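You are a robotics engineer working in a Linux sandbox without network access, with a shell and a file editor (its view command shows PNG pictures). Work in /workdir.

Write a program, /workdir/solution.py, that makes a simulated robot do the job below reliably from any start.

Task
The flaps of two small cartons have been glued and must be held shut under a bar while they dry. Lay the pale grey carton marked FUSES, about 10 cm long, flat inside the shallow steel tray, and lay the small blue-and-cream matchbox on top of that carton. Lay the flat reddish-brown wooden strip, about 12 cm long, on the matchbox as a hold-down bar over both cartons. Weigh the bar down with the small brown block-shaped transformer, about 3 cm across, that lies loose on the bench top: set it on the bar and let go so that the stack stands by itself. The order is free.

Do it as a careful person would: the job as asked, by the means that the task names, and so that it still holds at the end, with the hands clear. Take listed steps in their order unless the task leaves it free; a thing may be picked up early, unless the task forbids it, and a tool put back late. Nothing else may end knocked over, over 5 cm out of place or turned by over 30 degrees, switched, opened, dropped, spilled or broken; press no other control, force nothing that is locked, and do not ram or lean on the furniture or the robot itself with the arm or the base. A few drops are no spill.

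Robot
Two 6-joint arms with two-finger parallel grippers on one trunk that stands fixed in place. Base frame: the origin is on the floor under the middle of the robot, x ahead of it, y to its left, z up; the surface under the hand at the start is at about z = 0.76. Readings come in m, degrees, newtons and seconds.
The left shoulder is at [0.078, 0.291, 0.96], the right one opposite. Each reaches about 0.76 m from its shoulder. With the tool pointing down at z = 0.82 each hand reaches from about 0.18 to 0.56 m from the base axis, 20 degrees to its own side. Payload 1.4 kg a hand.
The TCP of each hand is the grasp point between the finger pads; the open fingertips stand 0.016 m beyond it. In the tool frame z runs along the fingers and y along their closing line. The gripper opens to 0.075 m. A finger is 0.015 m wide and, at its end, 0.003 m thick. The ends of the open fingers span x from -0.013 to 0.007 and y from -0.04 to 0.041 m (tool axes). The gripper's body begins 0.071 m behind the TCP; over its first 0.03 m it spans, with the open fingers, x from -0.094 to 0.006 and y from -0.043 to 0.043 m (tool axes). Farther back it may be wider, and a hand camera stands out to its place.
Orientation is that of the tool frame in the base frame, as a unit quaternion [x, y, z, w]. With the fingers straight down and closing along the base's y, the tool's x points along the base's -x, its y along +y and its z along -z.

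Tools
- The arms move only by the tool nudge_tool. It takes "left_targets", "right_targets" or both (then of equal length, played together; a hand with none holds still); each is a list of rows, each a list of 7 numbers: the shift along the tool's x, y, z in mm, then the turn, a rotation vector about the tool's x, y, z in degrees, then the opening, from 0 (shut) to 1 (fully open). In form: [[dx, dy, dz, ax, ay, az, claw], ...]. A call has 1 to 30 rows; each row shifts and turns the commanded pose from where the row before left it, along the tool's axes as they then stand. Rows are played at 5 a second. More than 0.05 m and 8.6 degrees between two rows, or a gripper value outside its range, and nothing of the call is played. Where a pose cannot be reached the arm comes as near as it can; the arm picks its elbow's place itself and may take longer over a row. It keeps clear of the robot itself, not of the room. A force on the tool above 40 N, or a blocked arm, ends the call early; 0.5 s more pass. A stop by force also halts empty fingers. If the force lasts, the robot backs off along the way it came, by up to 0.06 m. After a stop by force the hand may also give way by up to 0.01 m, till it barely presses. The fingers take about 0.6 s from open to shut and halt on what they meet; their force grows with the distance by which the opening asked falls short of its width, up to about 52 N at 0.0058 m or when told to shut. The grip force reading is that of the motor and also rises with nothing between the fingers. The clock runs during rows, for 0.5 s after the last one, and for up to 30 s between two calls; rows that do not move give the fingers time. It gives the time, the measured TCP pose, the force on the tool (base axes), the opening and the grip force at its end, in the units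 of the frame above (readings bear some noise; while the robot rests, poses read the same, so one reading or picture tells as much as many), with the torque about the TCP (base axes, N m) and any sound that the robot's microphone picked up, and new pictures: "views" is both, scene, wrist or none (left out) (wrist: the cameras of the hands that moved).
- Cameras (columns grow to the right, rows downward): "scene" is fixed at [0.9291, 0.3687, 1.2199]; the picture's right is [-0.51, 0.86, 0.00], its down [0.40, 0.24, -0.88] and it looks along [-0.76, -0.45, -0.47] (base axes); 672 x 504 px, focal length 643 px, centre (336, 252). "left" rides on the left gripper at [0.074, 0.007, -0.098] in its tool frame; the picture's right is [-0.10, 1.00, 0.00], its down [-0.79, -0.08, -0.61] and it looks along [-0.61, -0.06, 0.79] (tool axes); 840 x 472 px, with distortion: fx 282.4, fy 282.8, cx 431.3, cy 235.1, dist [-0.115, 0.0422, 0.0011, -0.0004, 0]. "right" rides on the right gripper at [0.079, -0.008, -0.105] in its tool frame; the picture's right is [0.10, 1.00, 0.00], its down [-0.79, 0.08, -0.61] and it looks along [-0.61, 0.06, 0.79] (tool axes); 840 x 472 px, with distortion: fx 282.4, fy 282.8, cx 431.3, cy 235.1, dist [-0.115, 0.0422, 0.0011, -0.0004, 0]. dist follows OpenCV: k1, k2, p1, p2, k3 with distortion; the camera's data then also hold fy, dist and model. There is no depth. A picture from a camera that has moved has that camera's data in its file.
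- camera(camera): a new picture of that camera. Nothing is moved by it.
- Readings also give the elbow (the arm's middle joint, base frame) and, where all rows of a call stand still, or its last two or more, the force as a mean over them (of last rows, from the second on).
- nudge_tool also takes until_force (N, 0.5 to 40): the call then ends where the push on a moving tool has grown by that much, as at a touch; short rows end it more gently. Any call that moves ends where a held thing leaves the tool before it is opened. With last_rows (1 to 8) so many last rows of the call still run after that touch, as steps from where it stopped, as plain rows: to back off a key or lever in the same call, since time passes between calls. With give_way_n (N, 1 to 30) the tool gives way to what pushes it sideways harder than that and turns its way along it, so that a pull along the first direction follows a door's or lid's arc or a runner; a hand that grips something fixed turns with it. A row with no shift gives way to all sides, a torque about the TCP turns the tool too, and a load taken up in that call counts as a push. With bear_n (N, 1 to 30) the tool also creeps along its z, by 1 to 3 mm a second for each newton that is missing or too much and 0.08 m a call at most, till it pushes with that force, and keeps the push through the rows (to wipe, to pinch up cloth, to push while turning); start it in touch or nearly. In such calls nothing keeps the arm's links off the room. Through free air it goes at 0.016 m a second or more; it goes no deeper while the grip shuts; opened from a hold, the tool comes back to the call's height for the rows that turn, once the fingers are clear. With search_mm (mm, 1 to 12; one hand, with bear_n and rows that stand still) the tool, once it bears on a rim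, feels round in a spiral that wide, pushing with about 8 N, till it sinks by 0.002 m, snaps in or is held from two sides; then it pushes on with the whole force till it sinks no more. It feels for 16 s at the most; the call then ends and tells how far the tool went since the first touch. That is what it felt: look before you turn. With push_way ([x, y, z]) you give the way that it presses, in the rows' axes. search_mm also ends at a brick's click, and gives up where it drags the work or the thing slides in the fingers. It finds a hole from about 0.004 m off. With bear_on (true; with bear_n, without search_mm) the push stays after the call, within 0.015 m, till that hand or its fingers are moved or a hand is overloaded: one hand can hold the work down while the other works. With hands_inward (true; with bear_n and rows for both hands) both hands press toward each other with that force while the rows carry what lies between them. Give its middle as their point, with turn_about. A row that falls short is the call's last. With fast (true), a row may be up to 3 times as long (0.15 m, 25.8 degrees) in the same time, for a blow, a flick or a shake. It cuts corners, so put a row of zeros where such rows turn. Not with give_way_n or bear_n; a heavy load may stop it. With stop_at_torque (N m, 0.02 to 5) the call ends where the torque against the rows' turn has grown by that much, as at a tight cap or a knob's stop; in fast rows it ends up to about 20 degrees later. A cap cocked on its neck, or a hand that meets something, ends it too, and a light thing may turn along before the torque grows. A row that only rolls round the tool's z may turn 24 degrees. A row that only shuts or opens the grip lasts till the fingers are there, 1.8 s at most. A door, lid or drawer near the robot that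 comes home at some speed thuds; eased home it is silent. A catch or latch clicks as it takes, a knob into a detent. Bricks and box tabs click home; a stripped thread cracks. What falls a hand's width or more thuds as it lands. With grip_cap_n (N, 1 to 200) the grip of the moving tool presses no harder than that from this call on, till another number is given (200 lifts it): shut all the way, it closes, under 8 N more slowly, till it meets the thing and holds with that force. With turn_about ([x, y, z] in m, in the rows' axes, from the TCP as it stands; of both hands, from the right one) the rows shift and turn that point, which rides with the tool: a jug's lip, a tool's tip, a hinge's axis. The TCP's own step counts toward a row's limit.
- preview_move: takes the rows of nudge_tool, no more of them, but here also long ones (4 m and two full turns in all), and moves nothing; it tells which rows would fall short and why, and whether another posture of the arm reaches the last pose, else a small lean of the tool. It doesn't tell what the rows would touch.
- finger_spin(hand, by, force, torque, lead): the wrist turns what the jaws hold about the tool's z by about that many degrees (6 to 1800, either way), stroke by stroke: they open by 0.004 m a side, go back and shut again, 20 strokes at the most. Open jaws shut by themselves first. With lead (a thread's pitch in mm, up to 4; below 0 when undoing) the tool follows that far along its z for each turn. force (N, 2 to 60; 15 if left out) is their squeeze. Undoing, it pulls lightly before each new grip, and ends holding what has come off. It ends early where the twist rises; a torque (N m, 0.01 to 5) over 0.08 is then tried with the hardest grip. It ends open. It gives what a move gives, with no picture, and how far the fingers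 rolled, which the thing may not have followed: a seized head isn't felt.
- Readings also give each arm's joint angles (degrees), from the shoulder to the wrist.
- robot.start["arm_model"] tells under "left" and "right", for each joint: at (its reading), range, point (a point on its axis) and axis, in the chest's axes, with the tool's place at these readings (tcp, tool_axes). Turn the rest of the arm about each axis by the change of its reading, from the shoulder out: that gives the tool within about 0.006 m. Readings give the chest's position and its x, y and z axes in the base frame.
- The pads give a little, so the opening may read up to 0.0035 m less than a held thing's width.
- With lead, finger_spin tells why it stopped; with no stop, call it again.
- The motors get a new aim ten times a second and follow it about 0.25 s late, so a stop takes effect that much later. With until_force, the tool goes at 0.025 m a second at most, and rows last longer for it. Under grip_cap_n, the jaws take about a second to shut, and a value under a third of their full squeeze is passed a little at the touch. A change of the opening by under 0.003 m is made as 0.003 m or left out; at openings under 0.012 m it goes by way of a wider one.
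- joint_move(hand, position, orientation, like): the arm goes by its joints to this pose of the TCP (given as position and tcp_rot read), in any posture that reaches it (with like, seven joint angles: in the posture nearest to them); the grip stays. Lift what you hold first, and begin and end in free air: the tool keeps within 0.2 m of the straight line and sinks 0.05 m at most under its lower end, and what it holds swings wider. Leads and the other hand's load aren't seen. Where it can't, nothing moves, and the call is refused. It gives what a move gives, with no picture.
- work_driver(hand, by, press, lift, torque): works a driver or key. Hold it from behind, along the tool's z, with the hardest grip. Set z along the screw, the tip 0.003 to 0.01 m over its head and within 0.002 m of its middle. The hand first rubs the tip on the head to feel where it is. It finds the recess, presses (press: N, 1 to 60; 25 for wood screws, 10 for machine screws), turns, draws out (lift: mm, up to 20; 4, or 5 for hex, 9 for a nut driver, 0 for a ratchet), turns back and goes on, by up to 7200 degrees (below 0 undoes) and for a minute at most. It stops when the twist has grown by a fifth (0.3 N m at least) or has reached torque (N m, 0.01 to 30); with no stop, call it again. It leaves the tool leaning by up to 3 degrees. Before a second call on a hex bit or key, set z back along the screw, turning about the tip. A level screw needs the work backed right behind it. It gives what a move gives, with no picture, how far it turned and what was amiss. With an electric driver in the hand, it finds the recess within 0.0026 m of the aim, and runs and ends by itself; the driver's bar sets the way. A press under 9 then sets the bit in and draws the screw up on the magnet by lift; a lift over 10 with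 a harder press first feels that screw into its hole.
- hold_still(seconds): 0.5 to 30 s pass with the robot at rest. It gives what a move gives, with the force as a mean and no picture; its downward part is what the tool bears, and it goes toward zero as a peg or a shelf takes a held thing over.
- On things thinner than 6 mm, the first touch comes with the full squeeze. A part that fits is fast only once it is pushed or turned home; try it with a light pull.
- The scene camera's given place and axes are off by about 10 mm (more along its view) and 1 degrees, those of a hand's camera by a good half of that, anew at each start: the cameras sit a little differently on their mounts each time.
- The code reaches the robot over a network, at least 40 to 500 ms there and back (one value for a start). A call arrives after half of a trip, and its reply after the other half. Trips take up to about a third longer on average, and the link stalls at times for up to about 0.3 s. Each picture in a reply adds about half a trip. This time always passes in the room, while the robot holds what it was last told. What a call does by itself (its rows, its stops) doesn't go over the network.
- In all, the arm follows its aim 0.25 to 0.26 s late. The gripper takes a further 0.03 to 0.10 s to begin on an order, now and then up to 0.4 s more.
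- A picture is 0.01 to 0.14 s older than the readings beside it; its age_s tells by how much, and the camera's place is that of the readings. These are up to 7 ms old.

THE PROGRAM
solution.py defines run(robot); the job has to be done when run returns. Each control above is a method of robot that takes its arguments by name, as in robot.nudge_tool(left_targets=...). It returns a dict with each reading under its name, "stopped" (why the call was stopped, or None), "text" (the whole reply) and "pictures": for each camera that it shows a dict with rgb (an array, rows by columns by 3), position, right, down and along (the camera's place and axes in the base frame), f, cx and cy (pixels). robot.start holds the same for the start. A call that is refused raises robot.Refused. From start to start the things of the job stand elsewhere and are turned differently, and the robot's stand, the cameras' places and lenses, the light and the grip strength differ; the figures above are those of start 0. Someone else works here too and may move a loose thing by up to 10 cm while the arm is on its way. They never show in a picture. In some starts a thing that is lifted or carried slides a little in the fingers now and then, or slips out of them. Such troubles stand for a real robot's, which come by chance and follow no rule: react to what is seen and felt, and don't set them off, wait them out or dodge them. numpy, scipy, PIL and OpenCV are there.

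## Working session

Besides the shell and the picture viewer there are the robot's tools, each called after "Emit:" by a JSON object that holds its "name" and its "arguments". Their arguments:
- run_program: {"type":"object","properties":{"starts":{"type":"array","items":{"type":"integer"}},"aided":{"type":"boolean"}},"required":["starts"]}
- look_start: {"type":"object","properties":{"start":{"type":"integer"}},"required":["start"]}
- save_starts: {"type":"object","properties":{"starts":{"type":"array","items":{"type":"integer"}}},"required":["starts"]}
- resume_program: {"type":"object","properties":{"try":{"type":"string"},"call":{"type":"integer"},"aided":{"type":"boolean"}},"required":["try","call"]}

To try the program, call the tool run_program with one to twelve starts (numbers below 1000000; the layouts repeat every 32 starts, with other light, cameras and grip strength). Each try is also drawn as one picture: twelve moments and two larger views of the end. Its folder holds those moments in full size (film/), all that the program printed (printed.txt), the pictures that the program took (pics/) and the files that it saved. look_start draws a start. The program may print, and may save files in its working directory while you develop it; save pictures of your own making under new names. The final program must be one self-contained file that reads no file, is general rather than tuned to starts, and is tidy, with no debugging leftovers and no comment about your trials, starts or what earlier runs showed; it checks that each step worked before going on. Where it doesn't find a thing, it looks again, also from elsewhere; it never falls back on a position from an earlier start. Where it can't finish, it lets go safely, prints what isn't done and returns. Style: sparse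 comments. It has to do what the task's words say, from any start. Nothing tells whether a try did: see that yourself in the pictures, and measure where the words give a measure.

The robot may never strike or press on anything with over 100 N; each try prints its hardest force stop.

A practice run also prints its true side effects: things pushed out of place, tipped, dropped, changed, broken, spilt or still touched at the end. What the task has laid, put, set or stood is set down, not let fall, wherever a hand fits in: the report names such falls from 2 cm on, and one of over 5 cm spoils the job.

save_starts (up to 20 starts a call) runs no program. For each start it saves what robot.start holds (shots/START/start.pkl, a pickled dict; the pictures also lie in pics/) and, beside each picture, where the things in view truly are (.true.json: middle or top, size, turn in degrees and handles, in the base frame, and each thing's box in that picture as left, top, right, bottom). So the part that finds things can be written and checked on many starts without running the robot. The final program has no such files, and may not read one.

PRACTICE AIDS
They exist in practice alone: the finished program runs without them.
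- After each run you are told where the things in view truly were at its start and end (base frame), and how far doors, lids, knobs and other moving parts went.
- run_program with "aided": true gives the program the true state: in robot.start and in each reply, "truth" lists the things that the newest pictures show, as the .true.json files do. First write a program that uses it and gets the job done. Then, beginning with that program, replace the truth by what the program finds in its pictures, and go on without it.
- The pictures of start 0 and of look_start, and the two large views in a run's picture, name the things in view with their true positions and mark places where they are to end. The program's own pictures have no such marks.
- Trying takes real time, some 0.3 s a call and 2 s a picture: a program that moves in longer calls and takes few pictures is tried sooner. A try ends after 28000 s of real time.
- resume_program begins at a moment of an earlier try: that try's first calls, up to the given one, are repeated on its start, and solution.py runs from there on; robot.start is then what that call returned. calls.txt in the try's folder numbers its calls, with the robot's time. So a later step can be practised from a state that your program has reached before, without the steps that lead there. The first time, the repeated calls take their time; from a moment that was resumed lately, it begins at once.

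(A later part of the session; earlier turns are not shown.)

```bash
cd /workdir && ls -la . src dev runs out | head -150 && wc -l src/* dev/*.py
```

```text
.:
total 60
drwxr-xr-x  9 agent agent  4096 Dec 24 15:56 .
drwxr-xr-x 22 root  root   4096 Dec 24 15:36 ..
drwxr-xr-x  2 agent agent  4096 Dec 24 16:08 dev
drwxr-xr-x  2 agent agent  4096 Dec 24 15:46 out
drwxr-xr-x  2 agent agent  4096 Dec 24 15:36 pics
drwxr-xr-x 18 agent agent  4096 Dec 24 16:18 runs
drwxr-xr-x 22 agent agent  4096 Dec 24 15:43 shots
-rw-r--r--  1 agent agent 23782 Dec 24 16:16 solution.py
drwxr-xr-x  2 agent agent  4096 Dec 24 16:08 src
drwxr-xr-x  3 agent agent  4096 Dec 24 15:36 start0

dev:
total 52
drwxr-xr-x 2 agent agent 4096 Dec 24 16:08 .
drwxr-xr-x 9 agent agent 4096 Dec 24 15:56 ..
-rw-r--r-- 1 agent agent 4431 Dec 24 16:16 aided_main.py
-rw-r--r-- 1 agent agent 1733 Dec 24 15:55 col.py
-rw-r--r-- 1 agent agent 1052 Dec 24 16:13 fric_main.py
-rw-r--r-- 1 agent agent 2652 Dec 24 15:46 kin.py
-rw-r--r-- 1 agent agent  811 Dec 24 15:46 kin0.py
-rw-r--r-- 1 agent agent 2008 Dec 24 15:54 lab.py
-rw-r--r-- 1 agent agent  880 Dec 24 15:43 summ.py
-rw-r--r-- 1 agent agent  737 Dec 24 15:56 t_kin.py
-rw-r--r-- 1 agent agent 1151 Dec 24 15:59 t_plan.py
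-rw-r--r-- 1 agent agent  857 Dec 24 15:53 tri.py

out:
total 12836
drwxr-xr-x 2 agent agent    4096 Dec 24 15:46 .
drwxr-xr-x 9 agent agent    4096 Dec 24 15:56 ..
-rw-r--r-- 1 agent agent  533521 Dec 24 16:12 a.png
-rw-r--r-- 1 agent agent 3183451 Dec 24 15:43 m0.png
-rw-r--r-- 1 agent agent 3180678 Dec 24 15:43 m12.png
-rw-r--r-- 1 agent agent 1017364 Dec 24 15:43 m18.png
-rw-r--r-- 1 agent agent 2976488 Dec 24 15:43 m6.png
-rw-r--r-- 1 agent agent 2231276 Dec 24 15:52 w.png

runs:
total 72
drwxr-xr-x 18 agent agent 4096 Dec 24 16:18 .
drwxr-xr-x  9 agent agent 4096 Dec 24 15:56 ..
drwxr-xr-x  4 agent agent 4096 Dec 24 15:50 002_start0
drwxr-xr-x  4 agent agent 4096 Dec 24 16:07 003_start0
drwxr-xr-x  4 agent agent 4096 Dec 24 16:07 003_start13
drwxr-xr-x  4 agent agent 4096 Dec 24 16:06 003_start19
drwxr-xr-x  4 agent agent 4096 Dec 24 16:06 003_start8
drwxr-xr-x  4 agent agent 4096 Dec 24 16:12 004_start19
drwxr-xr-x  4 agent agent 4096 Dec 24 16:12 004_start3
drwxr-xr-x  4 agent agent 4096 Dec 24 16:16 005_start19
drwxr-xr-x  4 agent agent 4096 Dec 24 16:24 006_start11
drwxr-xr-x  4 agent agent 4096 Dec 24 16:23 006_start14
drwxr-xr-x  4 agent agent 4096 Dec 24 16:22 006_start16
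drwxr-xr-x  4 agent agent 4096 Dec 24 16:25 006_start18
drwxr-xr-x  4 agent agent 4096 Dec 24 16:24 006_start2
drwxr-xr-x  4 agent agent 4096 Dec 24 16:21 006_start4
drwxr-xr-x  4 agent agent 4096 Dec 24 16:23 006_start6
drwxr-xr-x  4 agent agent 4096 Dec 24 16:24 006_start9

src:
total 32
drwxr-xr-x 2 agent agent 4096 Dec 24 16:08 .
drwxr-xr-x 9 agent agent 4096 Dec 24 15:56 ..
-rw-r--r-- 1 agent agent 4140 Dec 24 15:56 a_geom.py
-rw-r--r-- 1 agent agent 7884 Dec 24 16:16 b_arm.py
-rw-r--r-- 1 agent agent 7321 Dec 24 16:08 d_plan.py
  121 src/a_geom.py
  182 src/b_arm.py
  154 src/d_plan.py
   56 dev/aided_main.py
   28 dev/col.py
   15 dev/fric_main.py
   55 dev/kin.py
   19 dev/kin0.py
   35 dev/lab.py
   15 dev/summ.py
   13 dev/t_kin.py
   19 dev/t_plan.py
   14 dev/tri.py
  726 total
```

```bash
cd /workdir && cat src/a_geom.py src/b_arm.py
```

```text
"""Stack the fuse carton, matchbox, wooden strip and transformer in the steel tray."""
import itertools

import cv2
import numpy as np
from scipy.spatial.transform import Rotation

BENCH = 0.76
DEG = np.pi / 180


# ---------------------------------------------------------------- geometry

def turn(axis, angle):
    angle = np.asarray(angle, float)
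    i, j = (axis + 1) % 3, (axis + 2) % 3
    m = np.zeros(angle.shape + (3, 3))
    m[..., axis, axis] = 1
    m[..., i, i] = m[..., j, j] = np.cos(angle)
    m[..., j, i] = np.sin(angle)
    m[..., i, j] = -np.sin(angle)
    return m


def pose(rot=np.eye(3), pos=np.zeros(3)):
    rot, pos = np.asarray(rot, float), np.asarray(pos, float)
    m = np.zeros(np.broadcast_shapes(rot.shape[:-2], pos.shape[:-1]) + (4, 4))
    m[..., :3, :3], m[..., :3, 3], m[..., 3, 3] = rot, pos, 1
    return m


def inverse(m):
    rot = np.swapaxes(m[..., :3, :3], -1, -2)
    return pose(rot, -(rot @ m[..., :3, 3:])[..., 0])


def carry(m, points):
    return points @ np.swapaxes(m[..., :3, :3], -1, -2) + m[..., None, :3, 3]


def shifted(m, by):
    return pose(m[..., :3, :3], m[..., :3, 3] + by)


def raised(m, height):
    return shifted(m, np.multiply.outer(height, [0, 0, 1.0]))


def stepped(m, step):
    """Pose m after a shift and a turn (rotation vector) in its own axes."""
    return m @ pose(Rotation.from_rotvec(step[3:]).as_matrix(), step[:3])


def step_between(a, b):
    m = inverse(a) @ b
    return np.r_[m[:3, 3], Rotation.from_matrix(m[:3, :3]).as_rotvec()]


def unit(v):
    return v / (np.linalg.norm(v, axis=-1, keepdims=True) + 1e-12)


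def wrap(angle, period=2 * np.pi):
    return (angle + period / 2) % period - period / 2


def heading(m):
    return np.arctan2(m[..., 1, 0], m[..., 0, 0])


def box_distance(points, where, size):
    q = np.abs((points - where[:3, 3]) @ where[:3, :3]) - np.asarray(size) / 2
    return np.linalg.norm(np.maximum(q, 0), axis=-1) + np.minimum(q.max(-1), 0)


# ---------------------------------------------------------------- arm and hand

DOWN = np.diag([-1.0, 1.0, -1.0])
UPPER, FORE, FORE_BEND = 0.264, np.hypot(0.245, 0.06), np.arctan2(0.06, 0.245)
SHOULDER_OUT, WRIST_LINK = 0.02, 0.074
WRIST_TO_TCP = np.array([0.044, 0.0, 0.1663])
JOINT_LOW = np.array([-140, -88, 2, -88, -88, -118]) * DEG
JOINT_HIGH = np.array([140, 118, 175, 88, 88, 118]) * DEG
FULL_GAP = 0.075


def tool_axes(yaw, lean):
    """Fingers down, closing across `yaw`, leaning along it."""
    return turn(2, yaw) @ turn(1, -np.asarray(lean)) @ DOWN


def solve_joints(base, tcp):
    """Joint angles for TCP poses, and how far the elbow is from being stretched."""
    w = tcp[..., :3, 3] - tcp[..., :3, :3] @ WRIST_TO_TCP - base
    swing = np.arctan2(w[..., 1], w[..., 0])
    rot = turn(2, -swing) @ tcp[..., :3, :3]
    pitch = np.arctan2(-rot[..., 2, 2], rot[..., 0, 2])
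    side = np.arcsin(np.clip(rot[..., 1, 2], -1, 1))
    u = np.hypot(w[..., 0], w[..., 1]) - SHOULDER_OUT - WRIST_LINK * np.cos(pitch)
    v = w[..., 2] + WRIST_LINK * np.sin(pitch)
    bend = np.arccos(np.clip((u * u + v * v - UPPER ** 2 - FORE ** 2) / (2 * UPPER * FORE), -1, 1))
    lift = np.pi / 2 - np.arctan2(v, u) - np.arctan2(FORE * np.sin(bend), UPPER + FORE * np.cos(bend))
    elbow = bend + FORE_BEND
    rest = np.swapaxes(turn(1, pitch - np.pi / 2) @ turn(0, side) @ DOWN, -1, -2) @ rot
    q = np.stack([swing, lift, elbow, wrap(pitch - lift - elbow + np.pi / 2), side, heading(rest)], -1)
    return q, UPPER + FORE - np.hypot(u, v)


def arm_shape(base, q):
    """TCP poses for joint angles, and the elbow, forearm end and wrist points."""
    swing, lift, elbow, flex, side, roll = np.moveaxis(q, -1, 0)
    plane = turn(2, swing)

    def link(length, from_upright):
        return length * (plane @ turn(1, from_upright))[..., 2]

    a = base + SHOULDER_OUT * plane[..., 0] + link(UPPER, lift)
    b = a + link(FORE, lift + elbow - FORE_BEND)
    c = b + link(WRIST_LINK, lift + elbow + flex)
    rot = plane @ turn(1, lift + elbow + flex - np.pi) @ turn(0, side) @ DOWN @ turn(2, roll)
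    return pose(rot, c + rot @ WRIST_TO_TCP), np.stack([a, b, c], -2)
# Finger outline in the tool frame: z, front x, back x, inner y and outer y beyond the half gap.
FINGER = np.array([
    [16.0, 2.0, -6.0, 0.0, 3.0],
    [0.0, 5.0, -14.0, 0.0, 8.0],
    [-30.0, 9.0, -35.0, 1.0, 22.0],
    [-55.0, 12.0, -65.0, 2.0, 34.0],
    [-71.0, 12.0, -94.0, 2.0, 34.0]]) / 1000
PAD = np.array([-0.003, 0.0, 0.009])
FRICTION = np.array([0.2, 0.8, 0.45, 0.35, 0.3, 0.3]) * DEG
PARKED = np.array([15, -20, 75, 45, 0, 0]) * DEG
TUCKED = np.array([0, -30, 105, 85, 0, 0]) * DEG
GRIP_FORCE = 25


def finger_points(gap, levels):
    """Corners of both fingers at the given tool z: finger, level, corner, xyz."""
    front, back, inner, outer = (np.interp(-levels, -FINGER[:, 0], FINGER[:, i]) for i in range(1, 5))
    x = np.stack([front, front, back, back], -1)
    y = np.stack([inner, outer, outer, inner], -1) + gap / 2
    z = np.repeat(levels[:, None], 4, 1)
    return np.stack([np.stack([x, sign * y, z], -1) for sign in (-1, 1)])


def hand_balls(gap):
    """The hand as points with radii, in the tool frame."""
    fingers = finger_points(gap, np.array([16, 8, 0, -10, -20, -32, -44, -56, -71]) / 1000).reshape(-1, 3)
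    body = [[x, y, -0.086, 0.018] for x in (-0.008, -0.08) for y in (-0.03, 0.0, 0.03)]
    body += [[-0.044, 0, -0.13, 0.034], [0.04, 0, -0.115, 0.012], [0.085, 0, -0.112, 0.021]]
    return np.vstack([np.c_[fingers, np.zeros(len(fingers))], body])


class Arm:
    """One arm, with the pose it was last told and the pose it reads."""

    def __init__(self, rig, name):
        self.rig, self.name = rig, name
        self.side = 1 if name == "left" else -1
        self.base = np.array([0.06, 0.3 * self.side, 0.96])
        self.told = self.read
        self.claw = min(1.0, self.gap / FULL_GAP)
        self.parked = False

    @property
    def read(self):
        state = self.rig.state
        return pose(Rotation.from_quat(state[self.name + "_tcp_rot"]).as_matrix(), state[self.name + "_position"])

    @property
    def gap(self):
        return self.rig.state[self.name + "_finger_gap"]

    def joints(self, tcp):
        return solve_joints(self.base, tcp)[0]

    def tcp(self, q):
        return arm_shape(self.base, q)[0]

    def margins(self, tcp):
        q, slack = solve_joints(self.base, tcp)
        return slack, np.minimum(q - JOINT_LOW, JOINT_HIGH - q).min(-1)

    def within_reach(self, tcp, slack=0.005):
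        """The same poses, drawn toward the shoulder where they lie too far out."""
        for _ in range(6):
            short = np.maximum(slack - solve_joints(self.base, tcp)[1], 0)
            tcp = shifted(tcp, unit((self.base - tcp[..., :3, 3]) * [1, 1, 0]) * short[..., None])
        return tcp

    def line(self, start, end, step=0.024, angle=6.5 * DEG):
        """Poses from start to end, evenly spaced in the joints."""
        q0, q1 = self.joints(start), self.joints(end)
        for n in range(1, 120):
            path = self.tcp(q0 + np.linspace(0, 1, n + 1)[:, None] * (q1 - q0))
            moves = inverse(path[:-1]) @ path[1:]
            if (np.linalg.norm(moves[:, :3, 3], axis=1).max() <= step
                    and Rotation.from_matrix(moves[:, :3, :3]).magnitude().max() <= angle):
                break
        return list(path[1:])

    def play(self, path, **options):
        """Send the poses as rows; returns why the arm stopped early, if it did."""
        for first in range(0, len(path), 30):
            rows = []
            for target in path[first:first + 30]:
                step = step_between(self.told, target)
                rows.append([*map(float, step[:3] * 1000), *map(float, step[3:] / DEG), float(self.claw)])
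                self.told = target
            reply = self.rig.call("nudge_tool", **{self.name + "_targets": rows}, **options)
            if reply["stopped"]:
                self.told = self.read
                return reply["stopped"]
        return None

    def go(self, *stations, step=0.024):
        """Move through the stations and come to rest near the last."""
        self.parked = False
        path, last = [], self.told
        for station in stations:
            path += self.line(last, station, step)
            last = station
        return self.play(path + [last])

    def arrive(self, target, stations=(), again=False):
        """Come to the target with every joint turning the way it will turn on a further descent.

        The joints' friction then leaves the same lag each time, and a second arrival takes it out.
        """
        self.parked = False
        goal = self.joints(target)
        way = np.where(goal - self.joints(raised(target, 0.004)) < -1e-6, -1.0, 1.0)
        lead = self.joints(self.told) - self.joints(self.read) if again else way * FRICTION
        lead = np.clip(lead, -2 * FRICTION, 2 * FRICTION)
        above = self.joints(self.within_reach(raised(target, 0.006)))
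        end, via = (self.tcp(np.clip(q, JOINT_LOW, JOINT_HIGH))
                    for q in (goal + lead, above - way * FRICTION * [1.5, 1, 1, 1, 1.5, 1.5]))
        path, last = [], self.told
        for station in (*stations, via):
            path += self.line(last, station)
            last = station
        return self.play(path + [via] + self.line(via, end, 0.003) + [end])

    def descend(self, target, beyond=0.0):
        """Sink straight to the target, and up to `beyond` past it; True if something stopped the hand."""
        floor = target[2, 3] - beyond
        q = self.joints(target)
        way = np.sign(q - self.joints(raised(target, 0.004)))
        usual = abs(target[2, 3] - self.tcp(q + way * FRICTION)[2, 3])
        least_lag = self.read[2, 3] - self.told[2, 3]
        for _ in range(40):
            height = self.read[2, 3]
            if height < floor + 0.0007:
                return False
            drop = min(max(0.003, min(0.008, height - target[2, 3] - 0.004)), max(height - floor, 0.0015))
            aside = np.clip(0.5 * (target - self.read)[:2, 3], -drop / 3, drop / 3)
            end = shifted(self.told, [*aside, -drop])
            if self.play(self.line(self.told, end, 0.002) + [end]):
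                return True
            lag = self.read[2, 3] - self.told[2, 3]
            least_lag = min(lag, least_lag + 0.0005)
            expected = self.read[2, 3] < target[2, 3] + 0.003
            if height - self.read[2, 3] < 0.4 * drop and lag > (least_lag + 0.004 if expected else 1.4 * usual + 0.007):
                return True
        return True

    def relax(self):
        """Drop the lead, so that the arm stays put and presses on nothing."""
        return self.play(self.line(self.told, self.read, 0.008))

    def set_gap(self, gap, rows=1, **options):
        self.claw = float(np.clip(gap / FULL_GAP, 0, 1))
        return self.play([self.told] * rows, **options)

    def park(self):
        """Fold the arm up high, out of the other arm's way and the cameras' view."""
        if self.parked:
            return
        q = self.joints(self.read)
        inward = PARKED * [-self.side, 1, 1, 1, 1, 1]
        stations = []
        if self.read[2, 3] < 0.94:
            stations.append(self.within_reach(raised(self.read, 0.94 - self.read[2, 3])))
        if -self.side * q[0] < PARKED[0]:
            stations.append(self.tcp(np.r_[q[0], TUCKED[1:]]))
        self.go(*stations, self.tcp(np.r_[q[0], inward[1:]]), self.tcp(inward), step=0.04)
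        self.parked = True


class Rig:
    """The robot with its newest readings."""

    def __init__(self, robot):
        self.robot = robot
        self.state = dict(robot.start)
        self.arms = [Arm(self, "left"), Arm(self, "right")]

    def call(self, control, **arguments):
        reply = getattr(self.robot, control)(**arguments)
        self.state.update(reply)
        return reply

    def picture(self, camera):
        return self.call("camera", camera=camera)["pictures"][camera]
```

```bash
cd /workdir && cat src/d_plan.py dev/aided_main.py
```

```text
# ---------------------------------------------------------------- planning

SIZES = {"tray": (0.13, 0.09, 0.02), "carton": (0.105, 0.06, 0.03), "matchbox": (0.05, 0.036, 0.014),
         "strip": (0.12, 0.03, 0.012), "transformer": (0.036, 0.026, 0.018)}
STACK = ["tray", "carton", "matchbox", "strip", "transformer"]
TRAY_WALL, TRAY_FLOOR = 0.003, 0.004
SHOULDER_PLATE = (pose(pos=[0.0, 0.0, 0.828]), (0.325, 0.88, 0.07))
TALL_SIDE = (pose(turn(2, -12 * DEG), [0.47, -0.62, 0.93]), (0.5, 0.5, 0.34))
CLUTTER_TOP = BENCH + 0.025
TIP_CLEARANCE, GRIP_DEPTH, JAW_ROOM = 0.003, 0.018, 0.011
HOVER = 0.012


def solids(name, where):
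    """A thing as boxes."""
    x, y, z = SIZES[name]
    if name != "tray":
        return [(where, (x, y, z))]
    parts = [([0, 0, (TRAY_FLOOR - z) / 2], (x, y, TRAY_FLOOR))]
    for sign in (-1, 1):
        parts += [([sign * (x - TRAY_WALL) / 2, 0, 0], (TRAY_WALL, y, z)),
                  ([0, sign * (y - TRAY_WALL) / 2, 0], (x, TRAY_WALL, z))]
    return [(where @ pose(pos=offset), size) for offset, size in parts]


def box_points(size, spacing=0.015):
    axes = [np.linspace(-s / 2, s / 2, max(2, int(s / spacing) + 1)) for s in size]
    return np.stack(np.meshgrid(*axes, indexing="ij"), -1).reshape(-1, 3)


def clearances(arm, tcp, balls, boxes, floor=BENCH):
    """Per TCP pose: the room left to the boxes, to the floor and to the tall things at the side."""
    links = arm_shape(arm.base, arm.joints(tcp))[1]
    links = np.concatenate([links, (links[:, :1] + links[:, 1:2]) / 2], 1)
    points = np.concatenate([carry(tcp, balls[:, :3]), links], 1)
    radii = np.r_[balls[:, 3], 0.05, 0.05, 0.06, 0.04]
    room = np.min([(box_distance(points, *box) - radii).min(-1) for box in [SHOULDER_PLATE, *boxes]], 0)
    return room, (points[..., 2] - radii).min(-1) - floor, (box_distance(points, *TALL_SIDE) - radii).min(-1)


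def pose_cost(arm, tcp, gap, boxes, rise):
    """How awkward it is to work at these poses and to rise straight up from them."""
    slack, limit = np.minimum(arm.margins(tcp), arm.margins(raised(tcp, rise)))
    cost = 3 * np.exp(-np.maximum(slack, 0) / 0.012) + 3 * np.exp(-np.maximum(limit, 0) / (6 * DEG))
    cost[(slack < 0.003) | (limit < 2 * DEG)] = np.inf
    good = np.isfinite(cost)
    if good.any():
        balls = hand_balls(gap)
        room, _, side = clearances(arm, tcp[good], balls, boxes)
        body = clearances(arm, tcp[good], balls[balls[:, 2] < -0.04], boxes)
        body = np.minimum(body[0], body[1])
        extra = 4 * np.exp(-room / 0.003) + 6 * np.exp(-body / 0.008) + (np.maximum(0.03 - side, 0) / 0.025) ** 2
        cost[good] += np.where((room < 0) | (body < 0.002), np.inf, extra)
    return cost


def upright(where, size):
    """The same box with its axes renamed so that z points most nearly up."""
    k = np.abs(where[2, :3]).argmax()
    order = [(k + 1) % 3, (k + 2) % 3, k]
    rot = where[:3, :3][:, order]
    if rot[2, 2] < 0:
        rot = rot * [1, -1, -1]
    return pose(rot, where[:3, 3]), np.array(size)[order]


def grasp_pose(where, size, yaw, lean):
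    """TCP poses that put the pads on the middle of a box, the tips just clear of what it lies on."""
    rot = tool_axes(yaw, lean)
    tips = finger_points(0.0, np.array([FINGER[0, 0]])).reshape(-1, 3)
    lowest = (rot[..., 2, :] @ tips.T).min(-1)
    pos = where[:3, 3] - rot @ PAD
    pos[..., 2] = where[2, 3] + max(TIP_CLEARANCE - size[2] / 2, size[2] / 2 - GRIP_DEPTH) - lowest
    return pose(rot, pos)


def seat(name, support):
    """Where a thing belongs on the one below it."""
    below = STACK[STACK.index(name) - 1]
    top = TRAY_FLOOR - SIZES[below][2] / 2 if below == "tray" else SIZES[below][2] / 2
    return pose(turn(2, heading(support)), support[:3, 3] + [0, 0, top + SIZES[name][2] / 2])


def twists(name):
    """The turns against its seat that a thing may be given, with their costs."""
    if name == "carton":
        angles = np.array([0, -4, 4, 180, 176, 184]) * DEG
        return angles, np.abs(wrap(angles, np.pi)) / (2 * DEG)
    angles = np.arange(0, 360, 15) * DEG
    off, square = np.abs(wrap(angles, np.pi)), np.abs(wrap(angles, np.pi / 2))
    weight = {"matchbox": 1.5, "strip": 4.0, "transformer": 0.6}[name]
    return angles, weight * (np.sqrt(off) + (0 if name == "strip" else np.sqrt(square)))


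def grasps(arms, name, where, boxes):
    """Every way to take a thing from above, as dicts with a cost."""
    frame, size = upright(where, SIZES[name])
    leans = np.arange(-45, 51, 5) * DEG
    found = []
    for arm, quarter in itertools.product(arms, range(4)):
        width = size[1 - quarter % 2]
        if width > FULL_GAP - 0.01:
            continue
        tcp = grasp_pose(frame, size, np.full(len(leans), heading(frame) + quarter * np.pi / 2), leans)
        gaps = [min(FULL_GAP, width + 2 * room) for room in (JAW_ROOM, 0.007, 0.004)]
        costs = np.array([pose_cost(arm, tcp, gap, boxes, 0.015) + 1.2 * i for i, gap in enumerate(gaps)])
        for i, lean in enumerate(leans):
            cost = costs[:, i].min() + (lean / (25 * DEG)) ** 2 + 15 * width
            if np.isfinite(cost):
                found.append(dict(arm=arm, tcp=tcp[i], lean=lean, width=width, gap=gaps[costs[:, i].argmin()],
                                  holds=inverse(tcp[i]) @ where, cost=cost))
    return found


def set_downs(arm, name, holds, width, spot, boxes, turns):
    """The cheapest pose for a held thing at a spot, and its cost."""
    angles, costs = turns
    goals = spot @ pose(turn(2, angles))
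    rise = 0.03 if name == "carton" else 0.015
    costs = costs + pose_cost(arm, goals @ inverse(holds), width + 0.006, boxes, rise)
    return goals[costs.argmin()], costs.min()


def best_transfer(options, name, spot, boxes, turns):
    """The grasp that is cheapest together with setting the thing down at the spot."""
    best, lowest = None, np.inf
    for option in sorted(options, key=lambda o: o["cost"]):
        if option["cost"] >= lowest:
            break
        goal, cost = set_downs(option["arm"], name, option["holds"], option["width"], spot, boxes, turns)
        if option["cost"] + cost < lowest:
            lowest = option["cost"] + cost
            best = dict(option, goal=goal, total=lowest)
    return best


def route(arm, goal, balls, boxes):
    """Stations of the lowest way to the goal that clears the bench and what lies on it."""
    start = arm.read
    best, lowest = [goal], np.inf
    heights = (0, 0.015, 0.03, 0.05, 0.08, 0.13)
    for first, second in sorted(itertools.product(heights, heights), key=sum):
        a, b = arm.within_reach(raised(start, first)), arm.within_reach(raised(goal, second))
        qa, qb = arm.joints(a), arm.joints(b)
        path = arm.tcp(qa + np.linspace(0, 1, 24)[:, None] * (qb - qa))
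        room, above, side = clearances(arm, path, balls, boxes, CLUTTER_TOP)
        lack = max(0.016 - min(room.min(), above.min()), 0) + 0.2 * max(min(side[0], side[-1], 0.03) - side.min(), 0)
        limit = min(arm.margins(a)[1], arm.margins(b)[1])
        cost = first + second + 30 * lack + (1.0 if limit < 0 and first + second else 0)
        if cost < lowest:
            best, lowest = [a] * bool(first) + [b] * bool(second) + [goal], cost
        if cost == first + second:
            break
    return best
import pickle,functools
print=functools.partial(print,file=open('o.txt','w',buffering=1))
np.set_printoptions(precision=1,suppress=True,linewidth=160)
TN={'fuse box':'carton','parts tray':'tray','matchbox':'matchbox','wooden offcut':'strip','small transformer':'transformer'}
def run(robot):
    rig=Rig(robot);W={};LOG=[]
    def upd():
        for t in rig.state['truth']:
            if t['name'] in TN:
                n=TN[t['name']]
                W[n]=pose(turn(2,(t['yaw']+(0 if n in('tray','strip') else 90))*DEG),t['centre'])
    def look(arm,tag,scene=False,held=None):
        for c in [arm.name]+['scene']*scene:
            p=dict(rig.picture(c));upd()
            p['rgb']=cv2.imencode('.png',p['rgb'])[1]
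            LOG.append(dict(cam=c,tag=tag,arm=arm.name,pic=p,read=arm.read,told=arm.told,gap=arm.gap,truth=rig.state['truth'],held=held,W=dict(W),
                 state={k:v for k,v in rig.state.items() if k not in('pictures','truth','arm_model')}))
    def boxes(skip): return [b for n in W if n!=skip for b in solids(n,W[n])]
    def rep(tag,arm,t): print('  ',tag,'err',(arm.read[:3,3]-t[:3,3])*1e3,step_between(t,arm.read)[3:]/DEG,'gap',arm.gap,rig.state['stopped'])
    def lower(arm,t,beyond): rep('desc %s'%arm.descend(t,beyond),arm,t)
    upd();L,R=rig.arms
    try:
        R.park();look(R,'parked');L.go(pose(tool_axes(-45*DEG,5*DEG),[.335,.025,1.0]),step=.04);look(L,'survey',True)
        for name in STACK[1:]:
            below=STACK[STACK.index(name)-1]
            for attempt in range(3):
                pl=best_transfer(grasps(rig.arms,name,W[name],boxes(name)),name,seat(name,W[below]),boxes(name),twists(name))
                if pl is None: print(name,'no plan');return
                arm=pl['arm'];print(name,arm.name,'lean',pl['lean']/DEG,'yaw',heading(pl['tcp'])/DEG,'gap',pl['gap'],'cost',pl['cost'],pl['total'])
                (L if arm is R else R).park()
                h=SIZES[name][2];arm.claw=pl['gap']/FULL_GAP;dep=min(h,GRIP_DEPTH)
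                t=arm.within_reach(raised(pl['tcp'],dep+.05));arm.go(*route(arm,t,hand_balls(pl['gap']),boxes(None)));rep('hover',arm,t);look(arm,name+' hover',True)
                if np.linalg.norm((pl['tcp']@pl['holds'])[:3,3]-W[name][:3,3])>.004: print('MOVED');continue
                t=arm.within_reach(raised(pl['tcp'],dep+.01));arm.arrive(t);rep('low',arm,t);look(arm,name+' low')
                if np.linalg.norm((pl['tcp']@pl['holds'])[:3,3]-W[name][:3,3])>.004: print('MOVED');continue
                lower(arm,pl['tcp'],0);look(arm,name+' around')
                arm.set_gap(0,grip_cap_n=GRIP_FORCE);rep('shut',arm,pl['tcp']);print(rig.state[arm.name+'_finger_force']);look(arm,name+' shut',held=name)
                t=arm.within_reach(raised(pl['tcp'],.04));arm.go(t);rep('lift',arm,t);look(arm,name+' lifted',True,held=name)
                holds=inverse(arm.read)@W[name];holds[:3,:3]=pl['holds'][:3,:3];print('holds',holds[:3,3]*1e3,pl['holds'][:3,3]*1e3)
                lost=lambda: arm.gap<pl['width']-.008
                if not lost():
                    balls=np.vstack([hand_balls(arm.gap),np.c_[carry(holds,box_points(SIZES[name])),np.zeros(len(box_points(SIZES[name])))]])
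                    g=pl['goal']@inverse(holds);rise=.028 if name=='carton' else .01
                    t=arm.within_reach(raised(g,rise+.02));arm.go(*route(arm,t,balls,boxes(name)));rep('over',arm,t);look(arm,name+' over',True,held=name)
                if lost(): print('LOST',rig.state['text']);arm.set_gap(FULL_GAP);arm.go(arm.within_reach(raised(arm.read,.05)));look(arm,name+' lost',True);continue
                goal=pose(pl['goal'][:3,:3],seat(name,W[below])[:3,3])
                holds[:3,3]=(inverse(arm.read)@W[name])[:3,3];g=goal@inverse(holds)
                t=arm.within_reach(raised(g,rise),.002);arm.arrive(t);rep('near',arm,t);look(arm,name+' near',held=name)
                lower(arm,g,.015);look(arm,name+' down',held=name)
                arm.relax();rep('relax',arm,g);arm.set_gap(min(FULL_GAP,pl['width']+.014));rep('open',arm,g);look(arm,name+' open')
                t=arm.read;arm.go(raised(t,.022),arm.within_reach(raised(t,.06)));look(arm,name+' left',True)
                print('placed',(W[name][:3,3]-goal[:3,3])*1e3,wrap(heading(W[name])-heading(goal),np.pi)/DEG)
                break
        arm.claw=1;arm.park();look(arm,'parked',True)
    finally:
        pickle.dump(LOG,open('log.pkl','wb'))
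```

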